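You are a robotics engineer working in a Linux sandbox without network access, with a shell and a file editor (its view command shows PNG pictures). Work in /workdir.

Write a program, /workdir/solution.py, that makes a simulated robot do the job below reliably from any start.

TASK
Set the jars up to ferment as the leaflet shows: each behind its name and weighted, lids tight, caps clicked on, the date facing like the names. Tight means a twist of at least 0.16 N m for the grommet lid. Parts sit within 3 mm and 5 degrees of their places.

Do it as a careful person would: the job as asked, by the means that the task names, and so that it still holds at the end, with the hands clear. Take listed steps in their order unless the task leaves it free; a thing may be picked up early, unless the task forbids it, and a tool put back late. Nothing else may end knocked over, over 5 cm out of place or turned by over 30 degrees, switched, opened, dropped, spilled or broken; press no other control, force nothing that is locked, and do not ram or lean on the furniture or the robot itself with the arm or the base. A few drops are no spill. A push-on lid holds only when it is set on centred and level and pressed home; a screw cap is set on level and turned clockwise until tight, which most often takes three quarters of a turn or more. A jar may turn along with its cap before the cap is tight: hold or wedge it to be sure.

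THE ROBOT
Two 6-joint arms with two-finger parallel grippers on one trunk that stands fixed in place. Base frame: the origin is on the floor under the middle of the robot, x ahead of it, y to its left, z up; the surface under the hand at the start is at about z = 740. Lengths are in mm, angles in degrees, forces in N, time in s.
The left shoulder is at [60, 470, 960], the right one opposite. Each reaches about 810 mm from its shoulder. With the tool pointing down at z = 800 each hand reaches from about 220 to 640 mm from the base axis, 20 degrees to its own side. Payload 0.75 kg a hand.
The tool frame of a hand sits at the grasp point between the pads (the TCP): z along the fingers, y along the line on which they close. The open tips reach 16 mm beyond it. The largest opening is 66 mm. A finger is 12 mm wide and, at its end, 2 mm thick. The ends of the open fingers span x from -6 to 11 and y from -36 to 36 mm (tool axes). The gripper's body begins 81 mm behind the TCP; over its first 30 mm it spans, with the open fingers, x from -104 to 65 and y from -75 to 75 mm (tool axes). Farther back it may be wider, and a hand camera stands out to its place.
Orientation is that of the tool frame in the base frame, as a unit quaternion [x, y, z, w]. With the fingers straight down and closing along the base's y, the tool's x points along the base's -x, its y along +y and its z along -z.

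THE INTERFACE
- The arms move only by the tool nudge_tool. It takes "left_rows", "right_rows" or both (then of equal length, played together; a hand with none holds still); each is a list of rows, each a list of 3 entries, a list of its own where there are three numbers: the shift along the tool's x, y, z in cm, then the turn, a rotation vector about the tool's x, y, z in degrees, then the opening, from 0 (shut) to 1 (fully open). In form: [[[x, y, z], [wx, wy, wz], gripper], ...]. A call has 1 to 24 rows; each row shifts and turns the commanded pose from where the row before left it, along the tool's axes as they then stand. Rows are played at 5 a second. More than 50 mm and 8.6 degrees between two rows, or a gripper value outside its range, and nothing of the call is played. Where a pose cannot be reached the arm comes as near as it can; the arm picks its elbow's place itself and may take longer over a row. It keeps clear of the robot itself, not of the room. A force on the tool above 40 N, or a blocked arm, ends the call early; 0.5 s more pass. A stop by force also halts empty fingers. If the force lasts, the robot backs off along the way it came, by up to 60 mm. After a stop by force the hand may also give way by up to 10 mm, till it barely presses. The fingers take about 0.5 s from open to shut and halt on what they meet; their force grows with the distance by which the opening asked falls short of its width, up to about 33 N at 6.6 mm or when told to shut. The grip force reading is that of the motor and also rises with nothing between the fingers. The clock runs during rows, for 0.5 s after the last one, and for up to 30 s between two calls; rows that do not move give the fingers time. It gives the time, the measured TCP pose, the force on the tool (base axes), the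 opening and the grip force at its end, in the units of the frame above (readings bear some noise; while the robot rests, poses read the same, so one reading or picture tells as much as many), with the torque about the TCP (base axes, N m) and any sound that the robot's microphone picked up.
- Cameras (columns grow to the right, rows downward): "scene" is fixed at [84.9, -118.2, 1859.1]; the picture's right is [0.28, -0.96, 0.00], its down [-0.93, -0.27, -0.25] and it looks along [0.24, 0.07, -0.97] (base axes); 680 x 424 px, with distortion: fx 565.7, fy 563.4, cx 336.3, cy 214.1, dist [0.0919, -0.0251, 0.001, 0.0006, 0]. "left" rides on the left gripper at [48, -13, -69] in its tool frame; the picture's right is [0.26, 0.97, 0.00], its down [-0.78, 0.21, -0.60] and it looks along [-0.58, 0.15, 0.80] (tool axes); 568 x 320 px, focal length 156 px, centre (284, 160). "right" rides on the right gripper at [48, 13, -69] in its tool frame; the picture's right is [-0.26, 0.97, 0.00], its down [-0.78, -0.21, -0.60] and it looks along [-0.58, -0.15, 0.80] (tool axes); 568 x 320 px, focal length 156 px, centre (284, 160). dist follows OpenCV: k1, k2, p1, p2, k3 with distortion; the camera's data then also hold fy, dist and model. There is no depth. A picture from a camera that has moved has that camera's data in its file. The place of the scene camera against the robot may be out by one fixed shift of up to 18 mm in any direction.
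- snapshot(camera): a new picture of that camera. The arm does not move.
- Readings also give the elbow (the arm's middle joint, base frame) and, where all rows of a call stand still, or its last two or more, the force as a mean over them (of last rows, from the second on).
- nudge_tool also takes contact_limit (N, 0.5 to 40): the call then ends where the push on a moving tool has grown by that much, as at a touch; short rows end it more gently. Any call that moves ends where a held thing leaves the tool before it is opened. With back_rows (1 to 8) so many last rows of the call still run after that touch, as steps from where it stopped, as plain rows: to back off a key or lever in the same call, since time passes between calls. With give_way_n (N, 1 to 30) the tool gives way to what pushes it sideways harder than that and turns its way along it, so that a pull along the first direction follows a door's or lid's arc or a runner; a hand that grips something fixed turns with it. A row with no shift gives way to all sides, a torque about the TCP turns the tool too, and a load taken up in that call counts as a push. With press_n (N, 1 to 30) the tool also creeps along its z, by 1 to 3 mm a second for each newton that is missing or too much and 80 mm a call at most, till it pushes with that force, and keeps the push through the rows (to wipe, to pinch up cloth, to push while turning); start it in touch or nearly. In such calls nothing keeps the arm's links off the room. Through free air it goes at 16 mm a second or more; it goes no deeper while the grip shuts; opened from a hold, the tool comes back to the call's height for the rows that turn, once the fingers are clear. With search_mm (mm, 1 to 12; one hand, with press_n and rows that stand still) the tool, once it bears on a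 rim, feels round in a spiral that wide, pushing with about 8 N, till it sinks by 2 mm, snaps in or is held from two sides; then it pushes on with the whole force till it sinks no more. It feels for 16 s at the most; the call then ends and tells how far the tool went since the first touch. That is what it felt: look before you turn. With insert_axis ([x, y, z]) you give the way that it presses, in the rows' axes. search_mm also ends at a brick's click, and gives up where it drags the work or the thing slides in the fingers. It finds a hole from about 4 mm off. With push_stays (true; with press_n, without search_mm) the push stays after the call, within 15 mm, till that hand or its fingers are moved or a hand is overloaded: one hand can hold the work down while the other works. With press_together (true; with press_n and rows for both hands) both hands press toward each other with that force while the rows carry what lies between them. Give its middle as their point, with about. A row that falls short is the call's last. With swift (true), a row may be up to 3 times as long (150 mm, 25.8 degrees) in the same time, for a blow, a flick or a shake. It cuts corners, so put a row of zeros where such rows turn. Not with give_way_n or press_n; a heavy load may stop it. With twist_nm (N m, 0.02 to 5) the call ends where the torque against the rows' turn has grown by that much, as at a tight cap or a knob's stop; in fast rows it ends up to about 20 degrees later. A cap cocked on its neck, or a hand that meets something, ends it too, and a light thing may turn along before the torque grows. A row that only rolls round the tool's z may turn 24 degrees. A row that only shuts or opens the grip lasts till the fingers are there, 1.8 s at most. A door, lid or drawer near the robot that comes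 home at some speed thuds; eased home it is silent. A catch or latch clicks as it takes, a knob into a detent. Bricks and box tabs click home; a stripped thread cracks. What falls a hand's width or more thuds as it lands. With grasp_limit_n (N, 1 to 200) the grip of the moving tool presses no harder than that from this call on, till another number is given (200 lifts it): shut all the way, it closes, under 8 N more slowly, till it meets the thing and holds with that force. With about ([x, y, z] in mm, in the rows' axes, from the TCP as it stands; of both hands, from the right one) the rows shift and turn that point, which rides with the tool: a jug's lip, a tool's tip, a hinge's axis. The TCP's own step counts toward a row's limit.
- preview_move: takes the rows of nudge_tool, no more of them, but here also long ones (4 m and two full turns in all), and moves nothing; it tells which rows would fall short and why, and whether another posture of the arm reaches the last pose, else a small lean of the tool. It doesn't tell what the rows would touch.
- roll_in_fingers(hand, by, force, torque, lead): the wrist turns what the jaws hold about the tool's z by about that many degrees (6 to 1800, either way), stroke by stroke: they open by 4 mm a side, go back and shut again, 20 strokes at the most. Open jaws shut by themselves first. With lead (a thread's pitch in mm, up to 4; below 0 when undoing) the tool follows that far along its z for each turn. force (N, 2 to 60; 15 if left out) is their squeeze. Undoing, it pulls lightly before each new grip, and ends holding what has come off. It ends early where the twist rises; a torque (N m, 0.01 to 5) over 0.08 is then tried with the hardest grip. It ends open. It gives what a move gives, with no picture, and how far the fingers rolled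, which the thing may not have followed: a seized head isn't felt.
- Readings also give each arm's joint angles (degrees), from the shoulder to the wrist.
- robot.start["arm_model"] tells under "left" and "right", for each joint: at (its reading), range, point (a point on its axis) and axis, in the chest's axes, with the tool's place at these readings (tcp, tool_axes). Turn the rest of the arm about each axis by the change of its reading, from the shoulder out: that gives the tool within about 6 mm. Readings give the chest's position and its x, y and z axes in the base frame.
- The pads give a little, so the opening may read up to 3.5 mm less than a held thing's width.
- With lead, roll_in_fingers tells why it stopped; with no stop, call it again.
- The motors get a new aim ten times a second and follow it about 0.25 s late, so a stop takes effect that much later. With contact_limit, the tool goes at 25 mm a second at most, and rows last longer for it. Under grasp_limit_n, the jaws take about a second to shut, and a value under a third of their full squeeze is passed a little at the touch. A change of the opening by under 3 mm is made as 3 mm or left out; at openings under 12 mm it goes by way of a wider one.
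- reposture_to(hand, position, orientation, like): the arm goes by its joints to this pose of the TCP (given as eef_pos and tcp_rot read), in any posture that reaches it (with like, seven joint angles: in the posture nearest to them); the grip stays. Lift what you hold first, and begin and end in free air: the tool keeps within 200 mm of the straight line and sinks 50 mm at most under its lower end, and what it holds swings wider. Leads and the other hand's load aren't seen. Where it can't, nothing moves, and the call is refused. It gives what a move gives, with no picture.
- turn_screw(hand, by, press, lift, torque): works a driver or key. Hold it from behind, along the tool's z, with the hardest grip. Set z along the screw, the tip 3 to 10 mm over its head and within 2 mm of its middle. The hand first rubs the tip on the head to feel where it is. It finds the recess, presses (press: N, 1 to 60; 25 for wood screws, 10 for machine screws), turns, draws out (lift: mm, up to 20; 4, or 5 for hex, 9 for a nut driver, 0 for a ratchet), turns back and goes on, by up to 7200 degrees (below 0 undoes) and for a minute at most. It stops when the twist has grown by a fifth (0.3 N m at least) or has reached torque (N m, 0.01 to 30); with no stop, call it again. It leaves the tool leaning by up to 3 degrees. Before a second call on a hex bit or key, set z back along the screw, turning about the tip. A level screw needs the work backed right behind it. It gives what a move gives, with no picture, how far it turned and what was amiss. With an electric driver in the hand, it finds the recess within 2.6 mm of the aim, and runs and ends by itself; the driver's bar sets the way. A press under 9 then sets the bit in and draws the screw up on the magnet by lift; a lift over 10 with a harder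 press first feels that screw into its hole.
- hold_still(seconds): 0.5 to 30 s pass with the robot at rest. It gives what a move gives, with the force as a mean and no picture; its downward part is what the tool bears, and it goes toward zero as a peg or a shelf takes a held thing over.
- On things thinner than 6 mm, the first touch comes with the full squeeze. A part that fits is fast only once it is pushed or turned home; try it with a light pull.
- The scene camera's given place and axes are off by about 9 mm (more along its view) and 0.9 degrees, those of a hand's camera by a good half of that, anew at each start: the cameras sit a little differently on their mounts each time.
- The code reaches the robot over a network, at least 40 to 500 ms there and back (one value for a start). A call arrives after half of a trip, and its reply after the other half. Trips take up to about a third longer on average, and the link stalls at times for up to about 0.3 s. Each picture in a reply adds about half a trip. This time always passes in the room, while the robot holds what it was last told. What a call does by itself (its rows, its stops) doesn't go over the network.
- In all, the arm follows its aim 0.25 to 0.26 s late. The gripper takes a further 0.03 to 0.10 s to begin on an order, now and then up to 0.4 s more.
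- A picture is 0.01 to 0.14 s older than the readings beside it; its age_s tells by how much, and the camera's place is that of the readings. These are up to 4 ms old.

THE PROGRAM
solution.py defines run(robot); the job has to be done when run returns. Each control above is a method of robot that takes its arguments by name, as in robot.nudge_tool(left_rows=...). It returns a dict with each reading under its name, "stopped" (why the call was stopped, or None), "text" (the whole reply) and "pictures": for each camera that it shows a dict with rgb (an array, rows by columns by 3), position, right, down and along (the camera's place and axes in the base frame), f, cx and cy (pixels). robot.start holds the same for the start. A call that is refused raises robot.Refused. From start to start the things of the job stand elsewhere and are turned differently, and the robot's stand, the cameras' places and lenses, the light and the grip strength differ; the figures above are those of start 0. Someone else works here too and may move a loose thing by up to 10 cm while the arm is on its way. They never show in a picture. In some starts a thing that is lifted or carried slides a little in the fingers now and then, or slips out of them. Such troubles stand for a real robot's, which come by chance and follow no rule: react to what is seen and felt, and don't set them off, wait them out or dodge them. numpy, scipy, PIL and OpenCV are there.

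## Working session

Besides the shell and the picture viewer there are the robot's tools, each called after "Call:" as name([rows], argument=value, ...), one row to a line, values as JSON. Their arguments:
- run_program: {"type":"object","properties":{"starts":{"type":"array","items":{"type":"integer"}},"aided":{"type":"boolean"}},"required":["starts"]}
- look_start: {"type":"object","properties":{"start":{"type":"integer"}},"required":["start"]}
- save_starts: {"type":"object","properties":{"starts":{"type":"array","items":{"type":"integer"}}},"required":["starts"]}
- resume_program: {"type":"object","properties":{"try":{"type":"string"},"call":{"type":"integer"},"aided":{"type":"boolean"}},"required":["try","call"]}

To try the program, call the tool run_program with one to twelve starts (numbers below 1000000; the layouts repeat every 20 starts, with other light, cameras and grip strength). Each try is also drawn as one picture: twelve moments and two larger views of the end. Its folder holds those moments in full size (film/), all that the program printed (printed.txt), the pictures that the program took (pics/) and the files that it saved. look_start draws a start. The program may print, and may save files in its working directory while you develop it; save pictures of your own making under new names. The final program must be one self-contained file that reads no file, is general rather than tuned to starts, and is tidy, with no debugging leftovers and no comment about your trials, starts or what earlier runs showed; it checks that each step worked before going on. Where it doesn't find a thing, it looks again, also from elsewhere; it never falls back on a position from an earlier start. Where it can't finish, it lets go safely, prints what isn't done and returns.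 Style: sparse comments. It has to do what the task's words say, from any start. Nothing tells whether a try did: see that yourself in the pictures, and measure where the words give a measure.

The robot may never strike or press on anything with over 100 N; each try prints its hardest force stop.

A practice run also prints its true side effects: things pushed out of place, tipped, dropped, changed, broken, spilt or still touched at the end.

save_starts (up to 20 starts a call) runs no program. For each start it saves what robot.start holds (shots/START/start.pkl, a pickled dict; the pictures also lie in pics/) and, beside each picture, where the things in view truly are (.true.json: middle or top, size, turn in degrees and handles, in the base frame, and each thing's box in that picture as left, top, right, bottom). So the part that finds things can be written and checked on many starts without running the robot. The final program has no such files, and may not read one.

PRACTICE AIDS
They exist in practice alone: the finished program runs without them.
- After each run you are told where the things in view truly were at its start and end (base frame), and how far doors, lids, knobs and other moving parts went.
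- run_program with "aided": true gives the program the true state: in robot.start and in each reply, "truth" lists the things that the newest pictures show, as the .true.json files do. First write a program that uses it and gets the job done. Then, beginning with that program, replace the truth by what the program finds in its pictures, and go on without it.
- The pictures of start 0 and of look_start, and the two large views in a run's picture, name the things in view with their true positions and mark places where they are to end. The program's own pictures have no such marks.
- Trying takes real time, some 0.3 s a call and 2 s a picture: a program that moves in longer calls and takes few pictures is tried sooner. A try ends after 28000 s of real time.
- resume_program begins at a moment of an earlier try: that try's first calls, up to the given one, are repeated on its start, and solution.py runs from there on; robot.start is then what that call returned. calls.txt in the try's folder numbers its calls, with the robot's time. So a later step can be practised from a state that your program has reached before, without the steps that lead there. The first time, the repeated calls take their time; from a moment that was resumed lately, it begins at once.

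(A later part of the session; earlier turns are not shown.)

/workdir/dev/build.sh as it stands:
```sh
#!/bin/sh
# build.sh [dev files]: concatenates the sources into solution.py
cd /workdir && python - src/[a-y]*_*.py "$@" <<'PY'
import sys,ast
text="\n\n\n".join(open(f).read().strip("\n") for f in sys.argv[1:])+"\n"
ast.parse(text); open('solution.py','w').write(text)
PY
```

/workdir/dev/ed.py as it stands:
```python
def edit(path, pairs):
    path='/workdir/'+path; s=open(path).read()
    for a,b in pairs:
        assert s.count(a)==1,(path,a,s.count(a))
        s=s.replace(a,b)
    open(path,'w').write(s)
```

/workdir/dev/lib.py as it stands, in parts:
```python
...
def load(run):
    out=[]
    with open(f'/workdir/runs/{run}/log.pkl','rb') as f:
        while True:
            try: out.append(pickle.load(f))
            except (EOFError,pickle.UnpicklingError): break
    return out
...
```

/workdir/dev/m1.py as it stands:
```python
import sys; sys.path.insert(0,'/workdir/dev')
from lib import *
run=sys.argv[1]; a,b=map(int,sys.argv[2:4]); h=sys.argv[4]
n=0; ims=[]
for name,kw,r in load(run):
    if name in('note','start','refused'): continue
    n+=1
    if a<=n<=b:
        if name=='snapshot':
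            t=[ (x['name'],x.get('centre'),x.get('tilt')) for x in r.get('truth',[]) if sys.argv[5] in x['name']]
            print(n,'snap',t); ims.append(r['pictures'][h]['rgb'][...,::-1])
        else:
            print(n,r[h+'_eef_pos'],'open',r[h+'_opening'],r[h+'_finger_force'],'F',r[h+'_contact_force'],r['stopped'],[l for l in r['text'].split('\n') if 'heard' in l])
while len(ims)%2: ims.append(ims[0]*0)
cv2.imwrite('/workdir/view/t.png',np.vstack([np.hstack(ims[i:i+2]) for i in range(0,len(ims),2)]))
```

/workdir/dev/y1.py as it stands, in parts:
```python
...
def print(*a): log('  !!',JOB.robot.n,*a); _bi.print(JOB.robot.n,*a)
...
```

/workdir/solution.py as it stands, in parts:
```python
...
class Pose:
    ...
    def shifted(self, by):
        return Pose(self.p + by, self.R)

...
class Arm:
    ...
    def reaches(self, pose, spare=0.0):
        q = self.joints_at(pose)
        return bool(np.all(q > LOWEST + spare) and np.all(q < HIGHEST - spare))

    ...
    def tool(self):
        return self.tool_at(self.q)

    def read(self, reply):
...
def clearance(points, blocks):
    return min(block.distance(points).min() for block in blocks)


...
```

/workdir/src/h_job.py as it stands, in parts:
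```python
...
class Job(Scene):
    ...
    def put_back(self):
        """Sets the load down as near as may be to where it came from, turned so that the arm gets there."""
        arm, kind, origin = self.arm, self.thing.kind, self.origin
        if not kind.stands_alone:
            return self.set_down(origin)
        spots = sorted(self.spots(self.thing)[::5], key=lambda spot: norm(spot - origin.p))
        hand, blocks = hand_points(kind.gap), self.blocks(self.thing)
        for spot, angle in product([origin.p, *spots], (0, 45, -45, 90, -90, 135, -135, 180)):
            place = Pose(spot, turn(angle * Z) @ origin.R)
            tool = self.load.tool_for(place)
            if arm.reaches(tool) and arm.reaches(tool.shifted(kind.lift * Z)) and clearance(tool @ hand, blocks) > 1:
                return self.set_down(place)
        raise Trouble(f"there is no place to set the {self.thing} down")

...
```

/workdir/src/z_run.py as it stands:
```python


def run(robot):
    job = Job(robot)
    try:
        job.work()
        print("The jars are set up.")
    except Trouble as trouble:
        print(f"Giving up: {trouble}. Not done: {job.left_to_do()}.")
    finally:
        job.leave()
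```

```bash
cd /workdir
python - <<'E'
import glob,json,numpy as np
fs=sorted(glob.glob('/workdir/runs/039_start1049/pics/*.png'),key=lambda f:int(f.split('/')[-1].split('_')[0]))[3:]
sn=[l.split()[0] for l in open('/workdir/runs/039_start1049/calls.txt') if 'snapshot' in l]
print(len(fs),len(sn))
print(' | '.join(f"{k+3}:c{c} {np.round(json.load(open(f[:-3]+'json'))['position']).astype(int).tolist()}".replace(', ',',') for k,(f,c) in enumerate(zip(fs,sn)) if 650<int(c)<1200))
E
```

```text
171 171
100:c656 [402,18,973] | 101:c673 [404,19,975] | 102:c694 [402,18,976] | 103:c712 [402,16,974] | 104:c729 [401,17,978] | 105:c745 [401,17,976] | 106:c762 [399,17,974] | 107:c779 [399,16,978] | 108:c799 [399,14,980] | 109:c818 [398,15,977] | 110:c835 [396,15,977] | 111:c852 [398,15,975] | 112:c869 [398,13,977] | 113:c886 [397,15,979] | 114:c904 [397,14,979] | 115:c920 [396,13,975] | 116:c937 [397,13,978] | 117:c954 [396,13,980] | 118:c972 [395,13,981] | 119:c988 [395,15,978] | 120:c1006 [394,14,979] | 121:c1030 [395,19,948] | 122:c1034 [428,-42,960] | 123:c1051 [395,14,980] | 124:c1055 [428,-41,979] | 125:c1073 [393,12,980] | 126:c1077 [426,-43,982] | 127:c1096 [393,12,979] | 128:c1100 [422,-44,981] | 129:c1119 [390,11,982] | 130:c1123 [424,-44,982] | 131:c1139 [388,10,978] | 132:c1143 [422,-45,985] | 133:c1159 [388,8,980] | 134:c1163 [419,-45,984] | 135:c1181 [392,11,982] | 136:c1185 [425,-45,982]
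```

```bash
cd /workdir; python - <<'E'
import glob,cv2,numpy as np
fs=sorted(glob.glob('/workdir/runs/039_start1049/pics/*.png'),key=lambda f:int(f.split('/')[-1].split('_')[0]))
ks=[100,110,119,120,121,123]
ims=[cv2.imread(fs[k]) for k in ks]
for i,k in zip(ims,ks): cv2.putText(i,str(k),(3,20),0,.7,(0,255,255),2)
cv2.imwrite('/workdir/view/t.png',np.vstack([np.hstack(ims[i:i+2]) for i in range(0,len(ims),2)]))
E
sed -n '1000,1036p' runs/039_start1049/calls.txt | awk '{printf "%s:%s:%s ", $1,$2,substr($4,1,1)}'
```

```text
1000:1490.3:n 1001:1491.4:n 1002:1492.8:n 1003:1493.8:n 1004:1495.3:n 1005:1497.0:n 1006:1497.3:s 1007:1499.5:n 1008:1501.3:n 1009:1502.2:n 1010:1503.5:n 1011:1504.7:n 1012:1505.7:n 1013:1507.1:n 1014:1508.3:n 1015:1509.4:n 1016:1510.7:n 1017:1511.8:n 1018:1513.2:n 1019:1514.7:n 1020:1515.9:n 1021:1521.5:n 1022:1525.9:n 1023:1527.8:n 1024:1529.3:n 1025:1531.0:n 1026:1532.7:n 1027:1538.3:n 1028:1542.1:n 1029:1544.0:n 1030:1544.2:s 1031:1545.5:n 1032:1547.1:n 1033:1548.8:n 1034:1549.0:s 1035:1550.4:n 1036:1552.2:n 
```

View /workdir/view/t.png

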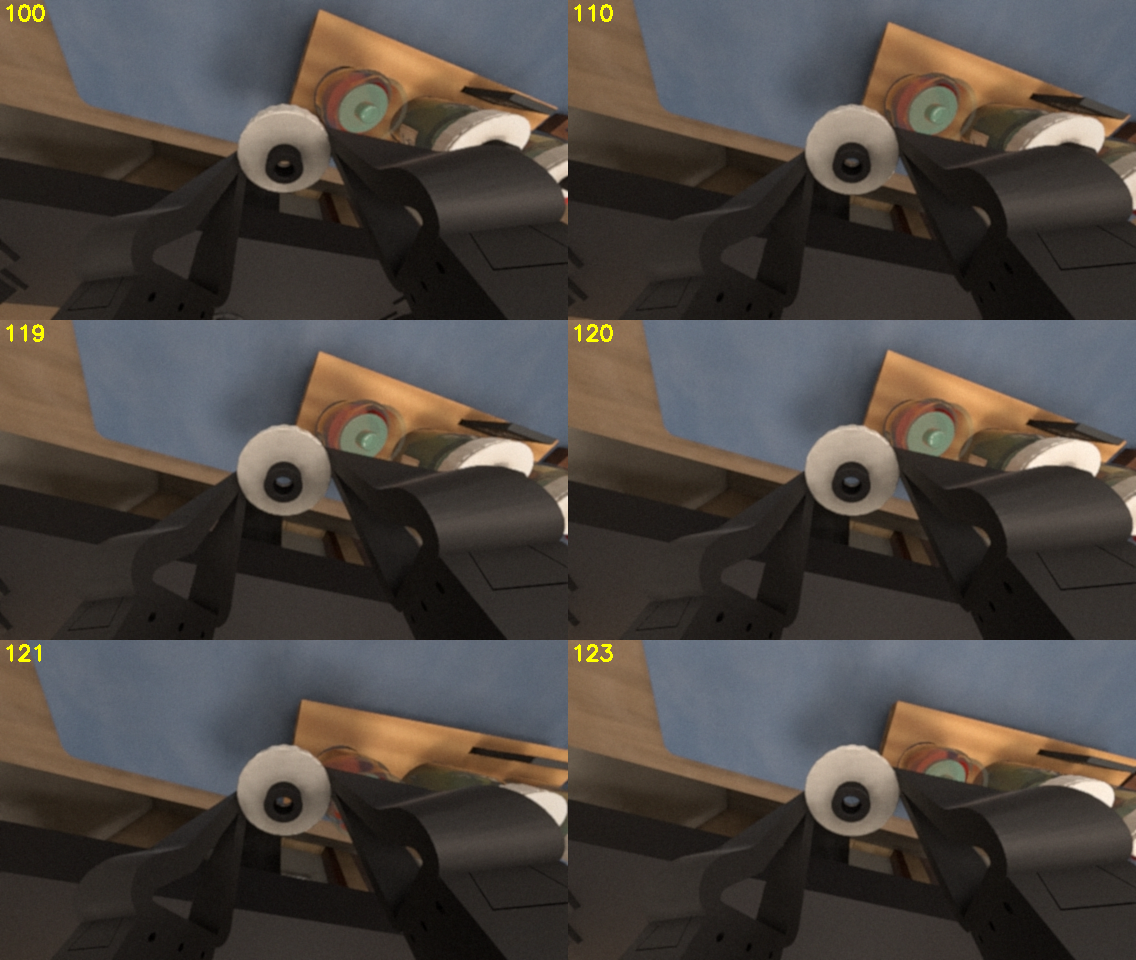

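```bash
cd /workdir; tail -3 solution.py
```

```text
            job.screw(); break
        except Trouble as t: print(t)
    job.leave()
```

Call:
resume_program(try="039_start1049", call=1006, aided=true)

```text
start 1049: the program ran to its end; ended at 1734 s after 132 calls; force stops 0; side effects: none; picture: runs/050_start1049/film.png
truly, at the start (base frame, mm): chili jar middle [535.0, 135.0, 804.0], turned -90.0 degrees; glass weight middle [390.0, 220.0, 765.0], turned -90.0 degrees; airlock middle [555.0, -370.0, 791.0], turned -90.0 degrees; mustard green jar middle [535.0, 45.0, 804.0], turned -90.0 degrees; glass weight middle [390.0, 140.0, 765.0], turned -90.0 degrees; airlock middle [555.0, -440.0, 791.0], turned -90.0 degrees; carrot jar middle [530.0, 245.0, 804.0], turned -97.0 degrees; glass weight middle [390.0, 60.0, 765.0], turned -90.0 degrees; airlock middle [555.0, -510.0, 791.0], turned -90.0 degrees; date slate middle [450.0, -405.0, 789.0], turned -90.0 degrees; grommet lid middle [538.0, -61.0, 767.0], turned -121.0 degrees; dust cap middle [355.0, -370.0, 760.0], turned -90.0 degrees; grommet lid middle [545.0, -150.0, 767.0], turned -90.0 degrees; dust cap middle [355.0, -445.0, 760.0], turned -90.0 degrees; grommet lid middle [545.0, -250.0, 767.0], turned -90.0 degrees; dust cap middle [355.0, -551.0, 760.0], turned -13.0 degrees
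truly, at the end (base frame, mm): chili jar middle [401.0, -51.0, 814.0], turned -125.0 degrees; airlock middle [555.0, -370.0, 791.0], turned -90.0 degrees; mustard green jar middle [401.0, -150.0, 814.0], turned -123.0 degrees; glass weight middle [401.0, -149.0, 851.0], turned -150.0 degrees; airlock middle [555.0, -440.0, 791.0], turned -90.0 degrees; carrot jar middle [400.0, -251.0, 814.0], turned -174.0 degrees; airlock middle [555.0, -510.0, 791.0], turned -90.0 degrees; date slate middle [444.0, -201.0, 799.0], turned -90.0 degrees; grommet lid middle [401.0, -51.0, 866.0], turned 112.0 degrees; dust cap middle [355.0, -370.0, 760.0], turned -90.0 degrees; grommet lid middle [401.0, -150.0, 866.0], turned -107.0 degrees; dust cap middle [355.0, -445.0, 760.0], turned -90.0 degrees; grommet lid middle [400.0, -251.0, 866.0], turned -130.0 degrees; dust cap middle [355.0, -551.0, 760.0], turned -13.0 degrees; jar caddy middle [408.0, -150.0, 772.0], turned -90.0 degrees; fermenting board middle [450.0, -150.0, 756.0], turned -90.0 degrees
4 the lid has tipped too far in the fingers to be screwed down
9 the lid has tipped too far in the fingers to be screwed down
17 the right arm cannot get there
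24 the lid has tipped too far in the fingers to be screwed down
```

```bash
cd /workdir; cut -c1-260 runs/050_start1049/log.txt | head -50
```

```text
[ 0.  -0.  19.5] 12.067516325123382
   4 held True shift [ 2.  -0.3  0.4] turn [ 0.3  0.1 -0. ] e-t [-1.2  0.3 -0.4] tilt 1 est 0.9
   4 locate jar0 0.54 moved [0.  1.7] e-t [0.  0.7 0. ] tilt 0
  !! 4 the lid has tipped too far in the fingers to be screwed down
   9 held True shift [ 0.  -0.  -0.1] turn [ 0.   0.1 -0. ] e-t [-1.6  0.4 -0.5] tilt 1 est 0.3
   9 locate jar0 0.58 moved [-0.1 -0.1] e-t [-0.   0.6  0. ] tilt 0
  !! 9 the lid has tipped too far in the fingers to be screwed down
   16 held True shift [-0.3  0.4 -0.5] turn [ 1.2  3.3 -0. ] e-t [0.  2.1 0.5] tilt 4 est 3.7
  !! 17 the right arm cannot get there
   24 held True shift [ 0.  -0.   0.1] turn [-0.1 -0.7  0. ] e-t [-0.8  0.2 -0.4] tilt 0 est 0.6
   24 locate jar0 0.54 moved [-0.1 -0. ] e-t [-0.1  0.6  0. ] tilt 0
  !! 24 the lid has tipped too far in the fingers to be screwed down
   31 held True shift [ 0.   0.1 -0.1] turn [0.4 0.3 0. ] e-t [-0.6  1.9 -0.1] tilt 1 est 0.5
   let go at [-1.1  0.2  0.3] F [1.6 1.9 9.2]
   40 locate lid 0.81 moved [0.4 0.8] e-t [0.2 2.3 0.5] tilt 0
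  40 grasp lid right lean 10 at [512.9 -57.7 754. ] to [ 532.1 -154.1  754. ] trim [-0.3 -0.1  0.3 -0.6  0.5 -0.6]
   44 locate lid 0.78 moved [ 1.2 -0.4] e-t [1.4 1.9 0.5] tilt 0
   46 locate lid 0.91 moved [-0.4  0.1] e-t [1.  1.9 0.5] tilt 0
   hold [ 1.1  0.  20.5] open 53.2
   58 held True shift [-0.6  0.1  0.2] turn [0.9 0.7 0. ] e-t [0.6 1.9 0.1] tilt 0 est 1.4
   let go at [-0.9 -1.7  1. ] F [-3.5 -3.7  6.4]
   67 locate lid 0.87 moved [2.8 0.7] e-t [0.1 1.5 0.5] tilt 0
  67 grasp lid right lean 0 at [ 534.2 -154.6  754. ] to [394.7 -51.6 858.3] trim [-0.4 -0.2 -0.4 -0.8  1.  -0.4]
   70 locate lid 0.83 moved [0.1 0.5] e-t [0.2 2.  0.5] tilt 0
   72 locate lid 0.80 moved [ 0.  -0.2] e-t [0.3 1.8 0.5] tilt 0
   hold [ 2.1  0.  21.9] open 54.8
   84 held True shift [ 1.  -0.   2.4] turn [ 0.1 -1.1  0. ] e-t [-1.5  0.8  0. ] tilt 0 est 0.4
   84 locate jar0 0.57 moved [-0.5  0. ] e-t [-0.6  0.6  0. ] tilt 0
    peck True [-0.9 -0.1 -5.9] F 6.4 push -1.5 aim [0.2 0. ] [0.6 0. ]
   91 seated [-0.6 -1.1 -0.4] F [-0.1 -0.2 10.1] e-t [-1.1 -0.3 -0.6] tilt 0
   let go at [-0.8 -1.  -0.2] F [1.  1.  6.9]
   102 locate lid 0.85 moved [ 0.7 -0. ] e-t [-0.6  0.7  0.2] tilt 0
  102 grasp lid right lean 0 at [394.2 -52.4 854.7] to [394.7 -51.6 858.3] trim [-0.1 -0.2  0.4 -0.7  0.5 -0.4]
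   107 locate lid 0.87 moved [-0.2  0.5] e-t [-0.8  1.2  0.2] tilt 0
   109 locate lid 0.96 moved [-0.1  0.1] e-t [-0.9  1.3  0.2] tilt 0
   hold [-0.6  0.  20.7] open 53.7
    press 8 [-0.3 -0.9 -1.5] [-0.9 -3.6  9.7] False
    press 8 [-0.1 -0.9 -1.6] [-3.5 -5.9 10.4] False
    press 8 [ 0.  -0.9 -1.6] [-3.5 -5.1 10.3] False
    press 4 [ 0.2 -0.7 -1.5] [-3.7 -4.8  5.1] False
   let go at [ 0.2 -0.7 -1.5] F [-3.7 -4.8  5.1]
   131 locate lid 0.85 moved [ 1.8 -1. ] e-t [ 0.3  0.6 -0.4] tilt 0
   twists 4/80:0.08/6 4/160:0.05/5 4/240:0.08/4 4/320:0.03/3 8/32:0.08/3 8/64:0.08/2 8/96:0.06/1 8/128:0.06/1 8/160:0.04/1 8/192:0.11/1 8/224:0.29/0 8/234:0.33/0
```

```bash
cd /workdir; python - <<'E'
exec(open('/workdir/dev/ed.py').read())
edit('src/h_job.py',[
('''            if arm.reaches(tool) and arm.reaches(tool.shifted(kind.lift * Z)) and clearance(tool @ hand, blocks) > 1:
''','''            if all(arm.reaches(tool.shifted(z * Z), 5) for z in (0, kind.lift)) and clearance(tool @ hand, blocks) > 1:
''')])
E
awk 'length>120' src/*.py; mkdir -p backup/src_051; cp src/*.py backup/src_051/; dev/build.sh src/z_run.py; cp solution.py backup/solution_051.py; dev/build.sh dev/rec.py dev/y1.py; cat dev/h3.py | head -30
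```

```text
import re,sys,glob
for f in sorted(glob.glob(f'/workdir/runs/{sys.argv[1]}*/log.txt')):
    out=[]; cur=None; last=0
    for l in open(f):
        m=re.match(r'== (\d+) (\w+) (\d)',l)
        if m: cur=[m[2][:2]+m[3],0,0,0,int(m[1])]; out.append(cur)
        elif cur:
            cur[1]+=' grasp ' in l; cur[2]+='peck' in l; cur[3]+='!!' in l
        m=re.match(r'real (\d+) calls (\d+)',l)
        if m: last=int(m[2])
    print(f.split('/')[-2][4:],' '.join(f"{c[0]}:{c[1]}g{c[2]}p"+'!'*c[3] for c in out),last,'DONE' if 'DONE' in open(f).read() else 'FAILED')
```

Call:
run_program(starts=[200,203,209,213,215,216,201,204], aided=true)

```text
start 200: the program ran to its end; ended at 1180 s after 816 calls; force stops 0; side effects: none; picture: runs/051_start200/film.png
truly, at the start (base frame, mm): chili jar middle [435.0, 335.0, 804.0], turned -90.0 degrees; glass weight middle [290.0, 420.0, 765.0], turned -90.0 degrees; airlock middle [455.0, -170.0, 791.0], turned -90.0 degrees; mustard green jar middle [435.0, 245.0, 804.0], turned -90.0 degrees; glass weight middle [290.0, 340.0, 765.0], turned -90.0 degrees; airlock middle [455.0, -240.0, 791.0], turned -90.0 degrees; carrot jar middle [435.0, 425.0, 804.0], turned -90.0 degrees; glass weight middle [290.0, 260.0, 765.0], turned -90.0 degrees; airlock middle [455.0, -310.0, 791.0], turned -90.0 degrees; date slate middle [350.0, -205.0, 789.0], turned -90.0 degrees; grommet lid middle [432.0, 149.0, 767.0], turned -7.0 degrees; dust cap middle [255.0, -170.0, 760.0], turned -90.0 degrees; grommet lid middle [431.0, 39.0, 767.0], turned 125.0 degrees; dust cap middle [255.0, -245.0, 760.0], turned -90.0 degrees; grommet lid middle [454.0, -97.0, 767.0], turned -113.0 degrees; dust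 cap middle [252.0, -350.0, 760.0], turned 67.0 degrees
truly, at the end (base frame, mm): chili jar middle [300.0, 150.0, 814.0], turned -142.0 degrees; airlock middle [300.0, 150.0, 898.0], turned -32.0 degrees; mustard green jar middle [299.0, 51.0, 814.0], turned -119.0 degrees; airlock middle [299.0, 51.0, 898.0], turned -68.0 degrees; carrot jar middle [299.0, -50.0, 814.0], turned -158.0 degrees; airlock middle [300.0, -50.0, 898.0], turned -80.0 degrees; date slate middle [344.0, 0.0, 799.0], turned -90.0 degrees; grommet lid middle [299.0, 51.0, 866.0], turned -57.0 degrees; dust cap middle [300.0, 150.0, 930.0], turned -174.0 degrees; grommet lid middle [299.0, -50.0, 866.0], turned 89.0 degrees; dust cap middle [299.0, 51.0, 930.0], turned -150.0 degrees; grommet lid middle [300.0, 150.0, 866.0], turned -48.0 degrees; dust cap middle [300.0, -50.0, 930.0], turned 110.0 degrees; fermenting set leaflet middle [652.0, -288.0, 873.0], turned -90.0 degrees

start 203: the program ran to its end; ended at 976 s after 669 calls; force stops 0; side effects: none; picture: runs/051_start203/film.png
truly, at the start (base frame, mm): chili jar middle [435.0, 335.0, 804.0], turned -90.0 degrees; glass weight middle [290.0, 420.0, 765.0], turned -90.0 degrees; airlock middle [455.0, -170.0, 791.0], turned -90.0 degrees; mustard green jar middle [435.0, 245.0, 804.0], turned -90.0 degrees; glass weight middle [290.0, 340.0, 765.0], turned -90.0 degrees; airlock middle [455.0, -240.0, 791.0], turned -90.0 degrees; carrot jar middle [423.0, 416.0, 804.0], turned 148.0 degrees; glass weight middle [290.0, 260.0, 765.0], turned -90.0 degrees; airlock middle [455.0, -310.0, 791.0], turned -90.0 degrees; date slate middle [350.0, -205.0, 789.0], turned -90.0 degrees; grommet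 lid middle [445.0, 150.0, 767.0], turned -90.0 degrees; dust cap middle [255.0, -170.0, 760.0], turned -90.0 degrees; grommet lid middle [427.0, 62.0, 767.0], turned -137.0 degrees; dust cap middle [255.0, -245.0, 760.0], turned -90.0 degrees; grommet lid middle [431.0, -107.0, 767.0], turned -96.0 degrees; dust cap middle [255.0, -320.0, 760.0], turned -90.0 degrees
truly, at the end (base frame, mm): chili jar middle [301.0, 149.0, 814.0], turned -140.0 degrees; airlock middle [301.0, 149.0, 898.0], turned -36.0 degrees; mustard green jar middle [298.0, 49.0, 814.0], turned -117.0 degrees; airlock middle [298.0, 50.0, 898.0], turned -69.0 degrees; carrot jar middle [299.0, -50.0, 814.0], turned 73.0 degrees; airlock middle [299.0, -50.0, 898.0], turned -81.0 degrees; date slate middle [343.0, -1.0, 799.0], turned -90.0 degrees; grommet lid middle [301.0, 149.0, 866.0], turned -138.0 degrees; dust cap middle [301.0, 149.0, 930.0], turned -172.0 degrees; grommet lid middle [298.0, 49.0, 866.0], turned -180.0 degrees; dust cap middle [298.0, 50.0, 930.0], turned -151.0 degrees; grommet lid middle [299.0, -50.0, 866.0], turned -167.0 degrees; dust cap middle [299.0, -50.0, 930.0], turned -53.0 degrees; fermenting set leaflet middle [669.0, -271.0, 873.0], turned -86.0 degrees
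153 the jar is not where it was.

start 209: the program ran to its end; ended at 1414 s after 909 calls; force stops 0; side effects: none; picture: runs/051_start209/film.png
truly, at the start (base frame, mm): chili jar middle [535.0, 135.0, 804.0], turned -90.0 degrees; glass weight middle [390.0, 220.0, 765.0], turned -90.0 degrees; airlock middle [555.0, -370.0, 791.0], turned -90.0 degrees; mustard green jar middle [535.0, 45.0, 804.0], turned -90.0 degrees; glass weight middle [390.0, 140.0, 765.0], turned -90.0 degrees; airlock middle [555.0, -440.0, 791.0], turned -90.0 degrees; carrot jar middle [530.0, 245.0, 804.0], turned -97.0 degrees; glass weight middle [390.0, 60.0, 765.0], turned -90.0 degrees; airlock middle [555.0, -510.0, 791.0], turned -90.0 degrees; date slate middle [450.0, -405.0, 789.0], turned -90.0 degrees; grommet lid middle [538.0, -61.0, 767.0], turned -121.0 degrees; dust cap middle [355.0, -370.0, 760.0], turned -90.0 degrees; grommet lid middle [545.0, -150.0, 767.0], turned -90.0 degrees; dust cap middle [355.0, -445.0, 760.0], turned -90.0 degrees; grommet lid middle [545.0, -250.0, 767.0], turned -90.0 degrees; dust cap middle [355.0, -551.0, 760.0], turned -13.0 degrees
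truly, at the end (base frame, mm): chili jar middle [400.0, -51.0, 814.0], turned -118.0 degrees; glass weight middle [398.0, -52.0, 851.0], turned -116.0 degrees; airlock middle [400.0, -51.0, 898.0], turned -95.0 degrees; mustard green jar middle [400.0, -151.0, 814.0], turned -137.0 degrees; glass weight middle [400.0, -149.0, 851.0], turned -144.0 degrees; airlock middle [400.0, -151.0, 898.0], turned -50.0 degrees; carrot jar middle [400.0, -251.0, 814.0], turned -157.0 degrees; glass weight middle [398.0, -251.0, 851.0], turned -108.0 degrees; airlock middle [400.0, -251.0, 898.0], turned -51.0 degrees; grommet lid middle [400.0, -51.0, 866.0], turned -149.0 degrees; dust cap middle [400.0, -51.0, 930.0], turned -59.0 degrees; grommet lid middle [400.0, -151.0, 866.0], turned -111.0 degrees; dust cap middle [400.0, -151.0, 930.0], turned -51.0 degrees; grommet lid middle [400.0, -251.0, 866.0], turned -140.0 degrees; dust cap middle [400.0, -251.0, 930.0], turned 36.0 degrees; jar caddy middle [407.0, -151.0, 772.0], turned -90.0 degrees
440 the lid has tipped too far in the fingers to be screwed down.
445 the lid has tipped too far in the fingers to be screwed down.

start 213: the program ran to its end; ended at 1174 s after 841 calls; force stops 0; side effects: none; picture: runs/051_start213/film.png
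truly, at the start (base frame, mm): chili jar middle [535.0, 335.0, 804.0], turned -90.0 degrees; glass weight middle [390.0, 406.0, 765.0], turned 55.0 degrees; airlock middle [555.0, -170.0, 791.0], turned -90.0 degrees; mustard green jar middle [535.0, 245.0, 804.0], turned -90.0 degrees; glass weight middle [390.0, 340.0, 765.0], turned -90.0 degrees; airlock middle [555.0, -240.0, 791.0], turned -90.0 degrees; carrot jar middle [535.0, 425.0, 804.0], turned -90.0 degrees; glass weight middle [405.0, 241.0, 765.0], turned 20.0 degrees; airlock middle [555.0, -310.0, 791.0], turned -90.0 degrees; date slate middle [450.0, -205.0, 789.0], turned -90.0 degrees; grommet lid middle [525.0, 131.0, 767.0], turned 32.0 degrees; dust cap middle [355.0, -170.0, 760.0], turned -90.0 degrees; grommet lid middle [536.0, 38.0, 767.0], turned 103.0 degrees; dust cap middle [355.0, -245.0, 760.0], turned -90.0 degrees; grommet lid middle [545.0, -50.0, 767.0], turned -90.0 degrees; dust cap middle [355.0, -320.0, 760.0], turned -90.0 degrees
truly, at the end (base frame, mm): chili jar middle [397.0, 149.0, 814.0], turned -127.0 degrees; glass weight middle [396.0, 151.0, 851.0], turned 14.0 degrees; airlock middle [397.0, 149.0, 898.0], turned -44.0 degrees; mustard green jar middle [397.0, 50.0, 814.0], turned -115.0 degrees; glass weight middle [396.0, 52.0, 851.0], turned -130.0 degrees; airlock middle [397.0, 50.0, 898.0], turned -44.0 degrees; carrot jar middle [397.0, -50.0, 814.0], turned -124.0 degrees; glass weight middle [396.0, -50.0, 851.0], turned -4.0 degrees; airlock middle [397.0, -51.0, 898.0], turned -86.0 degrees; date slate middle [442.0, -1.0, 799.0], turned -90.0 degrees; grommet lid middle [397.0, 149.0, 866.0], turned -11.0 degrees; dust cap middle [397.0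, 149.0, 930.0], turned -118.0 degrees; grommet lid middle [397.0, 50.0, 866.0], turned 74.0 degrees; dust cap middle [397.0, 50.0, 930.0], turned -71.0 degrees; grommet lid middle [397.0, -50.0, 866.0], turned -125.0 degrees; dust cap middle [397.0, -51.0, 930.0], turned -66.0 degrees

start 215: the program ran to its end; ended at 1408 s after 852 calls; force stops 0; side effects: none; picture: runs/051_start215/film.png
truly, at the start (base frame, mm): chili jar middle [535.0, 185.0, 804.0], turned -90.0 degrees; glass weight middle [407.0, 286.0, 765.0], turned -111.0 degrees; airlock middle [555.0, -320.0, 791.0], turned -90.0 degrees; mustard green jar middle [520.0, 105.0, 804.0], turned 105.0 degrees; glass weight middle [390.0, 190.0, 765.0], turned -90.0 degrees; airlock middle [555.0, -390.0, 791.0], turned -90.0 degrees; carrot jar middle [535.0, 275.0, 804.0], turned -90.0 degrees; glass weight middle [383.0, 91.0, 765.0], turned 147.0 degrees; airlock middle [555.0, -460.0, 791.0], turned -90.0 degrees; date slate middle [450.0, -355.0, 789.0], turned -90.0 degrees; grommet lid middle [545.0, 0.0, 767.0], turned -90.0 degrees; dust cap middle [371.0, -307.0, 760.0], turned 146.0 degrees; grommet lid middle [534.0, -79.0, 767.0], turned 8.0 degrees; dust cap middle [355.0, -395.0, 760.0], turned -90.0 degrees; grommet lid middle [550.0, -223.0, 767.0], turned 22.0 degrees; dust cap middle [363.0, -496.0, 760.0], turned -61.0 degrees
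truly, at the end (base frame, mm): chili jar middle [400.0, -1.0, 814.0], turned 108.0 degrees; glass weight middle [399.0, 0.0, 851.0], turned 85.0 degrees; airlock middle [400.0, -1.0, 898.0], turned -39.0 degrees; mustard green jar middle [401.0, -100.0, 814.0], turned 79.0 degrees; glass weight middle [402.0, -98.0, 851.0], turned -67.0 degrees; airlock middle [401.0, -100.0, 898.0], turned -95.0 degrees; carrot jar middle [400.0, -200.0, 814.0], turned -143.0 degrees; glass weight middle [400.0, -199.0, 851.0], turned 166.0 degrees; airlock middle [400.0, -199.0, 898.0], turned -52.0 degrees; grommet lid middle [400.0, -1.0, 866.0], turned 110.0 degrees; dust cap middle [400.0, -1.0, 930.0], turned 171.0 degrees; grommet lid middle [401.0, -100.0, 866.0], turned 53.0 degrees; dust cap middle [401.0, -100.0, 930.0], turned -57.0 degrees; grommet lid middle [400.0, -200.0, 866.0], turned -17.0 degrees; dust cap middle [400.0, -199.0, 930.0], turned -17.0 degrees

start 216: the program ran to its end; ended at 1265 s after 887 calls; force stops 0; side effects: none; picture: runs/051_start216/film.png
truly, at the start (base frame, mm): chili jar middle [435.0, 185.0, 804.0], turned -90.0 degrees; glass weight middle [290.0, 270.0, 765.0], turned -90.0 degrees; airlock middle [455.0, -320.0, 791.0], turned -90.0 degrees; mustard green jar middle [435.0, 95.0, 804.0], turned -90.0 degrees; glass weight middle [290.0, 190.0, 765.0], turned -90.0 degrees; airlock middle [455.0, -390.0, 791.0], turned -90.0 degrees; carrot jar middle [435.0, 275.0, 804.0], turned -90.0 degrees; glass weight middle [290.0, 110.0, 765.0], turned -90.0 degrees; airlock middle [455.0, -460.0, 791.0], turned -90.0 degrees; date slate middle [350.0, -355.0, 789.0], turned -90.0 degrees; grommet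 lid middle [463.0, -19.0, 767.0], turned -128.0 degrees; dust cap middle [255.0, -320.0, 760.0], turned -90.0 degrees; grommet lid middle [462.0, -149.0, 767.0], turned -54.0 degrees; dust cap middle [255.0, -395.0, 760.0], turned -90.0 degrees; grommet lid middle [448.0, -253.0, 767.0], turned -28.0 degrees; dust cap middle [258.0, -486.0, 760.0], turned 45.0 degrees
truly, at the end (base frame, mm): chili jar middle [300.0, 0.0, 814.0], turned -133.0 degrees; glass weight middle [298.0, -1.0, 851.0], turned -129.0 degrees; airlock middle [299.0, 0.0, 898.0], turned -75.0 degrees; mustard green jar middle [300.0, -102.0, 814.0], turned 150.0 degrees; airlock middle [300.0, -101.0, 898.0], turned -90.0 degrees; carrot jar middle [300.0, -200.0, 814.0], turned -143.0 degrees; airlock middle [300.0, -200.0, 898.0], turned -44.0 degrees; date slate middle [344.0, -151.0, 799.0], turned -90.0 degrees; grommet lid middle [300.0, 0.0, 866.0], turned -177.0 degrees; dust cap middle [299.0, 0.0, 930.0], turned -72.0 degrees; grommet lid middle [300.0, -102.0, 866.0], turned 168.0 degrees; dust cap middle [300.0, -101.0, 930.0], turned -55.0 degrees; grommet lid middle [300.0, -200.0, 866.0], turned -131.0 degrees; dust cap middle [300.0, -200.0, 930.0], turned 94.0 degrees; fermenting set leaflet middle [668.0, -324.0, 873.0], turned -88.0 degrees

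start 201: the program ran to its end; ended at 1154 s after 764 calls; force stops 0; side effects: none; picture: runs/051_start201/film.png
truly, at the start (base frame, mm): chili jar middle [485.0, 185.0, 804.0], turned -90.0 degrees; glass weight middle [340.0, 270.0, 765.0], turned -90.0 degrees; airlock middle [505.0, -320.0, 791.0], turned -90.0 degrees; mustard green jar middle [485.0, 95.0, 804.0], turned -90.0 degrees; glass weight middle [340.0, 190.0, 765.0], turned -90.0 degrees; airlock middle [505.0, -390.0, 791.0], turned -90.0 degrees; carrot jar middle [485.0, 275.0, 804.0], turned -90.0 degrees; glass weight middle [340.0, 110.0, 765.0], turned -90.0 degrees; airlock middle [505.0, -460.0, 791.0], turned -90.0 degrees; date slate middle [400.0, -355.0, 789.0], turned -90.0 degrees; grommet lid middle [495.0, 0.0, 767.0], turned -90.0 degrees; dust cap middle [305.0, -320.0, 760.0], turned -90.0 degrees; grommet lid middle [514.0, -83.0, 767.0], turned -2.0 degrees; dust cap middle [305.0, -395.0, 760.0], turned -90.0 degrees; grommet lid middle [497.0, -223.0, 767.0], turned -27.0 degrees; dust cap middle [305.0, -470.0, 760.0], turned -90.0 degrees
truly, at the end (base frame, mm): chili jar middle [350.0, 0.0, 814.0], turned -128.0 degrees; glass weight middle [350.0, 1.0, 851.0], turned -126.0 degrees; airlock middle [350.0, 0.0, 898.0], turned -36.0 degrees; mustard green jar middle [350.0, -101.0, 814.0], turned -94.0 degrees; glass weight middle [353.0, -101.0, 851.0], turned -120.0 degrees; airlock middle [350.0, -101.0, 898.0], turned -93.0 degrees; carrot jar middle [350.0, -200.0, 814.0], turned -159.0 degrees; glass weight middle [350.0, -199.0, 851.0], turned -116.0 degrees; airlock middle [350.0, -200.0, 898.0], turned -50.0 degrees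; date slate middle [394.0, -151.0, 799.0], turned -90.0 degrees; grommet lid middle [350.0, 0.0, 866.0], turned -121.0 degrees; dust cap middle [350.0, 0.0, 930.0], turned -64.0 degrees; grommet lid middle [350.0, -101.0, 866.0], turned -35.0 degrees; dust cap middle [350.0, -101.0, 930.0], turned -55.0 degrees; grommet lid middle [350.0, -200.0, 866.0], turned -70.0 degrees; dust cap middle [350.0, -200.0, 930.0], turned -47.0 degrees

start 204: the program ran to its end; ended at 1046 s after 808 calls; force stops 0; side effects: none; picture: runs/051_start204/film.png
truly, at the start (base frame, mm): chili jar middle [535.0, 235.0, 804.0], turned -90.0 degrees; glass weight middle [390.0, 320.0, 765.0], turned -90.0 degrees; airlock middle [555.0, -270.0, 791.0], turned -90.0 degrees; mustard green jar middle [532.0, 128.0, 804.0], turned 71.0 degrees; glass weight middle [390.0, 240.0, 765.0], turned -90.0 degrees; airlock middle [555.0, -340.0, 791.0], turned -90.0 degrees; carrot jar middle [535.0, 325.0, 804.0], turned -90.0 degrees; glass weight middle [390.0, 160.0, 765.0], turned -90.0 degrees; airlock middle [555.0, -410.0, 791.0], turned -90.0 degrees; date slate middle [450.0, -305.0, 789.0], turned -90.0 degrees; grommet lid middle [545.0, 50.0, 767.0], turned -90.0 degrees; dust cap middle [364.0, -282.0, 760.0], turned -18.0 degrees; grommet lid middle [545.0, -50.0, 767.0], turned -90.0 degrees; dust cap middle [355.0, -345.0, 760.0], turned -90.0 degrees; grommet lid middle [545.0, -150.0, 767.0], turned -90.0 degrees; dust cap middle [355.0, -420.0, 760.0], turned -90.0 degrees
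truly, at the end (base frame, mm): chili jar middle [399.0, 50.0, 814.0], turned -126.0 degrees; glass weight middle [399.0, 50.0, 851.0], turned -117.0 degrees; airlock middle [555.0, -270.0, 791.0], turned -90.0 degrees; mustard green jar middle [400.0, -49.0, 814.0], turned 50.0 degrees; glass weight middle [400.0, -50.0, 851.0], turned -111.0 degrees; airlock middle [555.0, -340.0, 791.0], turned -90.0 degrees; carrot jar middle [401.0, -150.0, 814.0], turned -154.0 degrees; glass weight middle [400.0, -148.0, 851.0], turned -38.0 degrees; airlock middle [555.0, -410.0, 791.0], turned -90.0 degrees; date slate middle [445.0, -100.0, 799.0], turned -90.0 degrees; grommet lid middle [545.0, 50.0, 767.0], turned -90.0 degrees; dust cap middle [364.0, -282.0, 760.0], turned -18.0 degrees; grommet lid middle [543.0, -147.0, 767.0], turned -67.0 degrees; dust cap middle [355.0, -345.0, 760.0], turned -90.0 degrees; grommet lid middle [401.0, -150.0, 866.0], turned -138.0 degrees; dust cap middle [355.0, -420.0, 760.0], turned -90.0 degrees
113 stopped in row 5 (left hand): the held thing left the tool; the commanded pose is now the measured one.
214 the jar is not where it was.
499 the fingers did not get round the lid.
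543 the fingers did not get round the lid.
587 the fingers did not get round the lid.
631 the fingers did not get round the lid.
675 the fingers did not get round the lid.
719 the fingers did not get round the lid.
763 the fingers did not get round the lid.
807 the fingers did not get round the lid.
807 FAILED Trouble('the lid could not be fitted')
```

```bash
cd /workdir; python dev/h3.py 051; grep -A26 "== .* lid 1" runs/051_start204/log.txt | cut -c1-170; python dev/m1.py 051_start204 455 500 right lid | cut -c1-150 | head -50
```

```text
start200 sl3:1g1p ja2:1g1p ja1:1g1p ja0:1g1p we2:1g1p we1:1g1p we0:1g1p li2:2g1p li1:2g1p li0:3g1p ai0:1g13p ai1:1g1p ai2:1g3p ca0:2g1p ca1:1g2p ca2:1g3p 816 DONE
start201 sl3:1g4p ja2:2g1p ja1:1g1p ja0:1g1p we2:2g1p we1:1g1p we0:1g1p li2:2g1p li1:3g1p li0:3g1p ai0:1g1p ai1:1g2p ai2:1g1p ca0:1g1p ca1:1g1p ca2:1g1p 764 DONE
start203 sl3:1g1p ja2:1g1p ja1:1g1p ja0:2g1p! we2:1g1p we1:1g1p we0:1g1p li2:2g1p li1:2g1p li0:2g1p ai0:1g1p ai1:1g1p ai2:1g1p ca0:2g2p ca1:1g2p ca2:1g1p 669 DONE
start204 sl3:1g4p ja2:3g1p! ja1:1g1p ja0:2g1p! we2:2g1p we1:1g1p we0:1g1p li2:2g1p li1:9g0p!!!!!!!!! 808 DONE
start209 sl3:1g2p ja2:2g1p ja1:2g1p ja0:1g1p we2:2g1p we1:2g1p we0:1g1p li2:3g4p!! li1:2g1p li0:3g1p ai0:1g1p ai1:1g1p ai2:1g1p ca0:1g1p ca1:1g1p ca2:1g1p 909 DONE
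start213 sl3:1g16p ja2:1g1p ja1:1g1p ja0:1g1p we2:1g1p we1:1g1p we0:1g1p li2:3g1p li1:3g1p li0:2g1p ai0:1g4p ai1:1g1p ai2:1g1p ca0:2g2p ca1:1g1p ca2:1g1p 841 DONE
start215 sl3:1g1p ja2:2g1p ja1:2g1p ja0:1g1p we2:2g1p we1:2g1p we0:1g1p li2:2g1p li1:3g1p li0:4g1p ai0:1g1p ai1:1g1p ai2:1g1p ca0:1g1p ca1:1g2p ca2:1g1p 852 DONE
start216 sl3:1g1p ja2:2g1p ja1:1g1p ja0:1g1p we2:2g1p we1:1g1p we0:1g1p li2:2g1p li1:4g1p li0:3g1p ai0:1g2p ai1:1g1p ai2:1g1p ca0:1g8p ca1:1g2p ca2:1g5p 887 DONE
== 433 lid 1
  433 grasp lid right lean 20 at [544.5 -52.3 754. ] to [ 542.2 -150.7  754. ] trim [ 0.3 -0.1  1.6 -0.5 -0.1  0.3]
   438 locate lid 0.89 moved [-1.1 -0.4] e-t [-0.4  0.   0.5] tilt 0
   443 locate lid 0.87 moved [0.1 0.3] e-t [-0.3  0.3  0.5] tilt 0
   hold [ 5.3  0.  22. ] open 55.0
   457 held True shift [-0.6 -0.  -0.8] turn [ 0.2  0.6 -0. ] e-t [ 0.6  0.4 -1. ] tilt 0 est 0.6
   let go at [-1.1  2.3 -0.7] F [-0.8  1.5  5.3]
   466 locate lid 0.85 moved [0.7 0.6] e-t [0.7 0.9 0.5] tilt 0
  466 grasp lid right lean 0 at [ 542.  -148.8  754. ] to [398.5 -51.3 858.3] trim [-0.  -0.5  2.3 -0.6 -0.8 -0.1]
   470 locate lid 0.87 moved [-0.7 -0.1] e-t [-0.   0.9  0.5] tilt 0
   475 locate lid 0.86 moved [-0.2 -0.2] e-t [-0.2  0.7  0.5] tilt 0
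  !! 499 the fingers did not get round the lid.
  SEEK 501 lid [ 541. -149.  754.]
  -> [ 542.1 -148.9  754. ] e-t [0.8 0.8 0.5] tilt 0
  510 grasp lid right lean 0 at [ 542.1 -148.9  754. ] to [398.5 -51.3 858.3] trim [-0.  -1.5  3.  -0.6 -2.1  0.2]
   514 locate lid 0.92 moved [-1.6 -0.8] e-t [-0.8 -0.   0.5] tilt 0
   519 locate lid 0.90 moved [0.7 0.6] e-t [-0.1  0.6  0.5] tilt 0
  !! 543 the fingers did not get round the lid.
  SEEK 545 lid [ 541.1 -149.1  754. ]
  -> [ 541.6 -148.8  754. ] e-t [0.4 0.9 0.5] tilt 0
  554 grasp lid right lean 0 at [ 541.6 -148.8  754. ] to [398.5 -51.3 858.3] trim [-0.2 -1.4  3.  -0.6 -1.7  0. ]
   558 locate lid 0.92 moved [-0.5 -0.4] e-t [-0.1  0.5  0.5] tilt 0
   563 locate lid 0.87 moved [ 0.1 -0. ] e-t [-0.   0.5  0.5] tilt 0
  !! 587 the fingers did not get round the lid.
  SEEK 589 lid [ 541.2 -149.2  754. ]
  -> [ 542.  -148.6  754. ] e-t [0.8 1.1 0.5] tilt 0
  598 grasp lid right lean 0 at [ 542.  -148.6  754. ] to [398.5 -51.3 858.3] trim [-0.  -1.7  3.  -0.5 -2.   0.1]
455 [541.9, -148.9, 806.4] open 55.0 28.7 F [-0.1, 0.2, 0.2] None []
456 [540.6, -150.3, 803.1] open 55.0 28.7 F [-2.3, -1.5, 0.0] None []
457 snap [('grommet lid', [545.0, 50.0, 767.0], 0), ('grommet lid', [541.0, -149.0, 792.0], 0), ('grommet lid', [401.0, -150.0, 866.0], 0)]
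458 [541.0, -149.5, 803.4] open 55.0 29.3 F [-0.8, -1.0, -0.2] None []
459 [542.4, -147.9, 796.4] open 55.0 28.9 F [-1.5, -0.7, -0.1] None []
460 [541.0, -148.3, 786.1] open 55.0 28.9 F [-1.7, 0.0, 0.7] None []
461 [541.2, -147.9, 778.8] open 55.0 28.9 F [-2.2, -1.2, 2.9] None []
462 [542.1, -147.6, 778.9] open 55.0 28.8 F [-0.8, 1.5, 5.3] None []
463 [542.2, -148.4, 779.0] open 55.0 28.9 F [-0.4, -0.3, 1.5] None []
464 [541.7, -148.7, 778.9] open 66.0 0.1 F [-2.5, -0.9, 1.3] None []
465 [542.4, -147.3, 809.1] open 66.0 0.0 F [0.6, 0.2, -0.7] None []
466 snap [('grommet lid', [545.0, 50.0, 767.0], 0), ('grommet lid', [543.0, -147.0, 767.0], 0), ('grommet lid', [401.0, -150.0, 866.0], 0)]
467 [548.8, -143.5, 813.3] open 66.0 0.1 F [0.9, -0.2, 1.3] None []
468 [547.9, -143.8, 811.9] open 66.0 0.2 F [-1.3, -0.9, 0.5] None []
469 [548.9, -142.0, 815.7] open 66.0 0.0 F [-0.1, -1.2, 0.8] None []
470 snap [('grommet lid', [545.0, 50.0, 767.0], 0), ('grommet lid', [543.0, -147.0, 767.0], 0), ('grommet lid', [401.0, -150.0, 866.0], 0)]
471 [549.3, -141.7, 811.8] open 66.0 0.1 F [-0.1, 0.0, 0.8] None []
472 [546.2, -140.3, 807.5] open 66.0 0.0 F [-3.2, -2.4, 0.3] None []
473 [549.0, -140.8, 811.8] open 66.0 0.0 F [-3.7, -2.1, 0.7] None []
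474 [548.3, -141.4, 810.7] open 66.0 0.0 F [1.1, 0.4, 1.4] None []
475 snap [('grommet lid', [545.0, 50.0, 767.0], 0), ('grommet lid', [543.0, -147.0, 767.0], 0), ('grommet lid', [401.0, -150.0, 866.0], 0)]
476 [545.9, -142.5, 785.7] open 66.0 0.1 F [-2.9, -1.6, 0.3] None []
477 [546.3, -142.1, 780.7] open 66.0 0.0 F [-3.5, -2.0, 0.7] None []
478 [548.0, -141.6, 789.9] open 66.0 0.0 F [3.8, 1.2, -1.6] None []
479 [549.5, -140.3, 786.4] open 66.0 0.0 F [1.4, 1.7, 0.8] None []
480 [549.2, -140.1, 784.3] open 66.0 0.0 F [0.6, -0.2, 0.8] None []
481 [548.6, -142.0, 790.2] open 66.0 0.1 F [0.1, 0.1, 0.0] None []
482 [549.6, -140.5, 788.3] open 66.0 0.0 F [-0.2, -0.5, 0.4] None []
483 [548.3, -141.3, 782.4] open 66.0 0.0 F [0.6, -0.5, 0.4] None []
484 [547.6, -141.8, 791.3] open 66.0 0.0 F [-1.0, 0.0, -1.0] None []
485 [549.3, -140.7, 787.7] open 66.0 0.1 F [0.3, 0.6, 0.9] None []
486 [545.5, -143.1, 778.5] open 66.0 0.1 F [-4.2, -2.2, 0.5] None []
487 [547.4, -142.2, 787.9] open 66.0 0.1 F [1.4, 0.7, -2.2] None []
488 [549.3, -141.0, 785.6] open 66.0 0.1 F [1.9, 1.3, 0.9] None []
489 [548.2, -140.6, 782.1] open 66.0 0.0 F [-0.2, 0.2, 0.3] None []
490 [547.8, -141.5, 790.3] open 66.0 0.1 F [2.6, 2.3, -1.4] None []
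491 [548.0, -140.6, 785.4] open 66.0 0.0 F [0.2, 0.7, 0.7] None []
492 [548.4, -141.1, 782.1] open 66.0 0.0 F [0.2, 0.3, 1.7] None []
493 [546.5, -141.9, 786.7] open 66.0 0.0 F [1.5, 0.4, -2.5] None []
494 [547.8, -140.9, 783.8] open 66.0 0.1 F [1.5, 1.4, 0.2] None []
495 [548.6, -141.1, 782.5] open 66.0 0.0 F [1.0, 0.3, 1.5] None []
496 [548.7, -141.2, 791.4] open 66.0 0.1 F [-0.1, -0.6, -0.5] None []
497 [548.3, -141.1, 782.1] open 66.0 0.0 F [1.5, 1.3, -0.4] None []
498 [546.3, -142.1, 779.7] open 66.0 0.0 F [-4.7, -3.6, 1.1] None []
499 [548.4, -141.5, 790.7] open 66.0 0.0 F [0.1, -0.1, -0.9] None []
500 [548.6, -141.2, 791.0] open 66.0 0.0 F [0.3, 1.9, -0.6] None []
```

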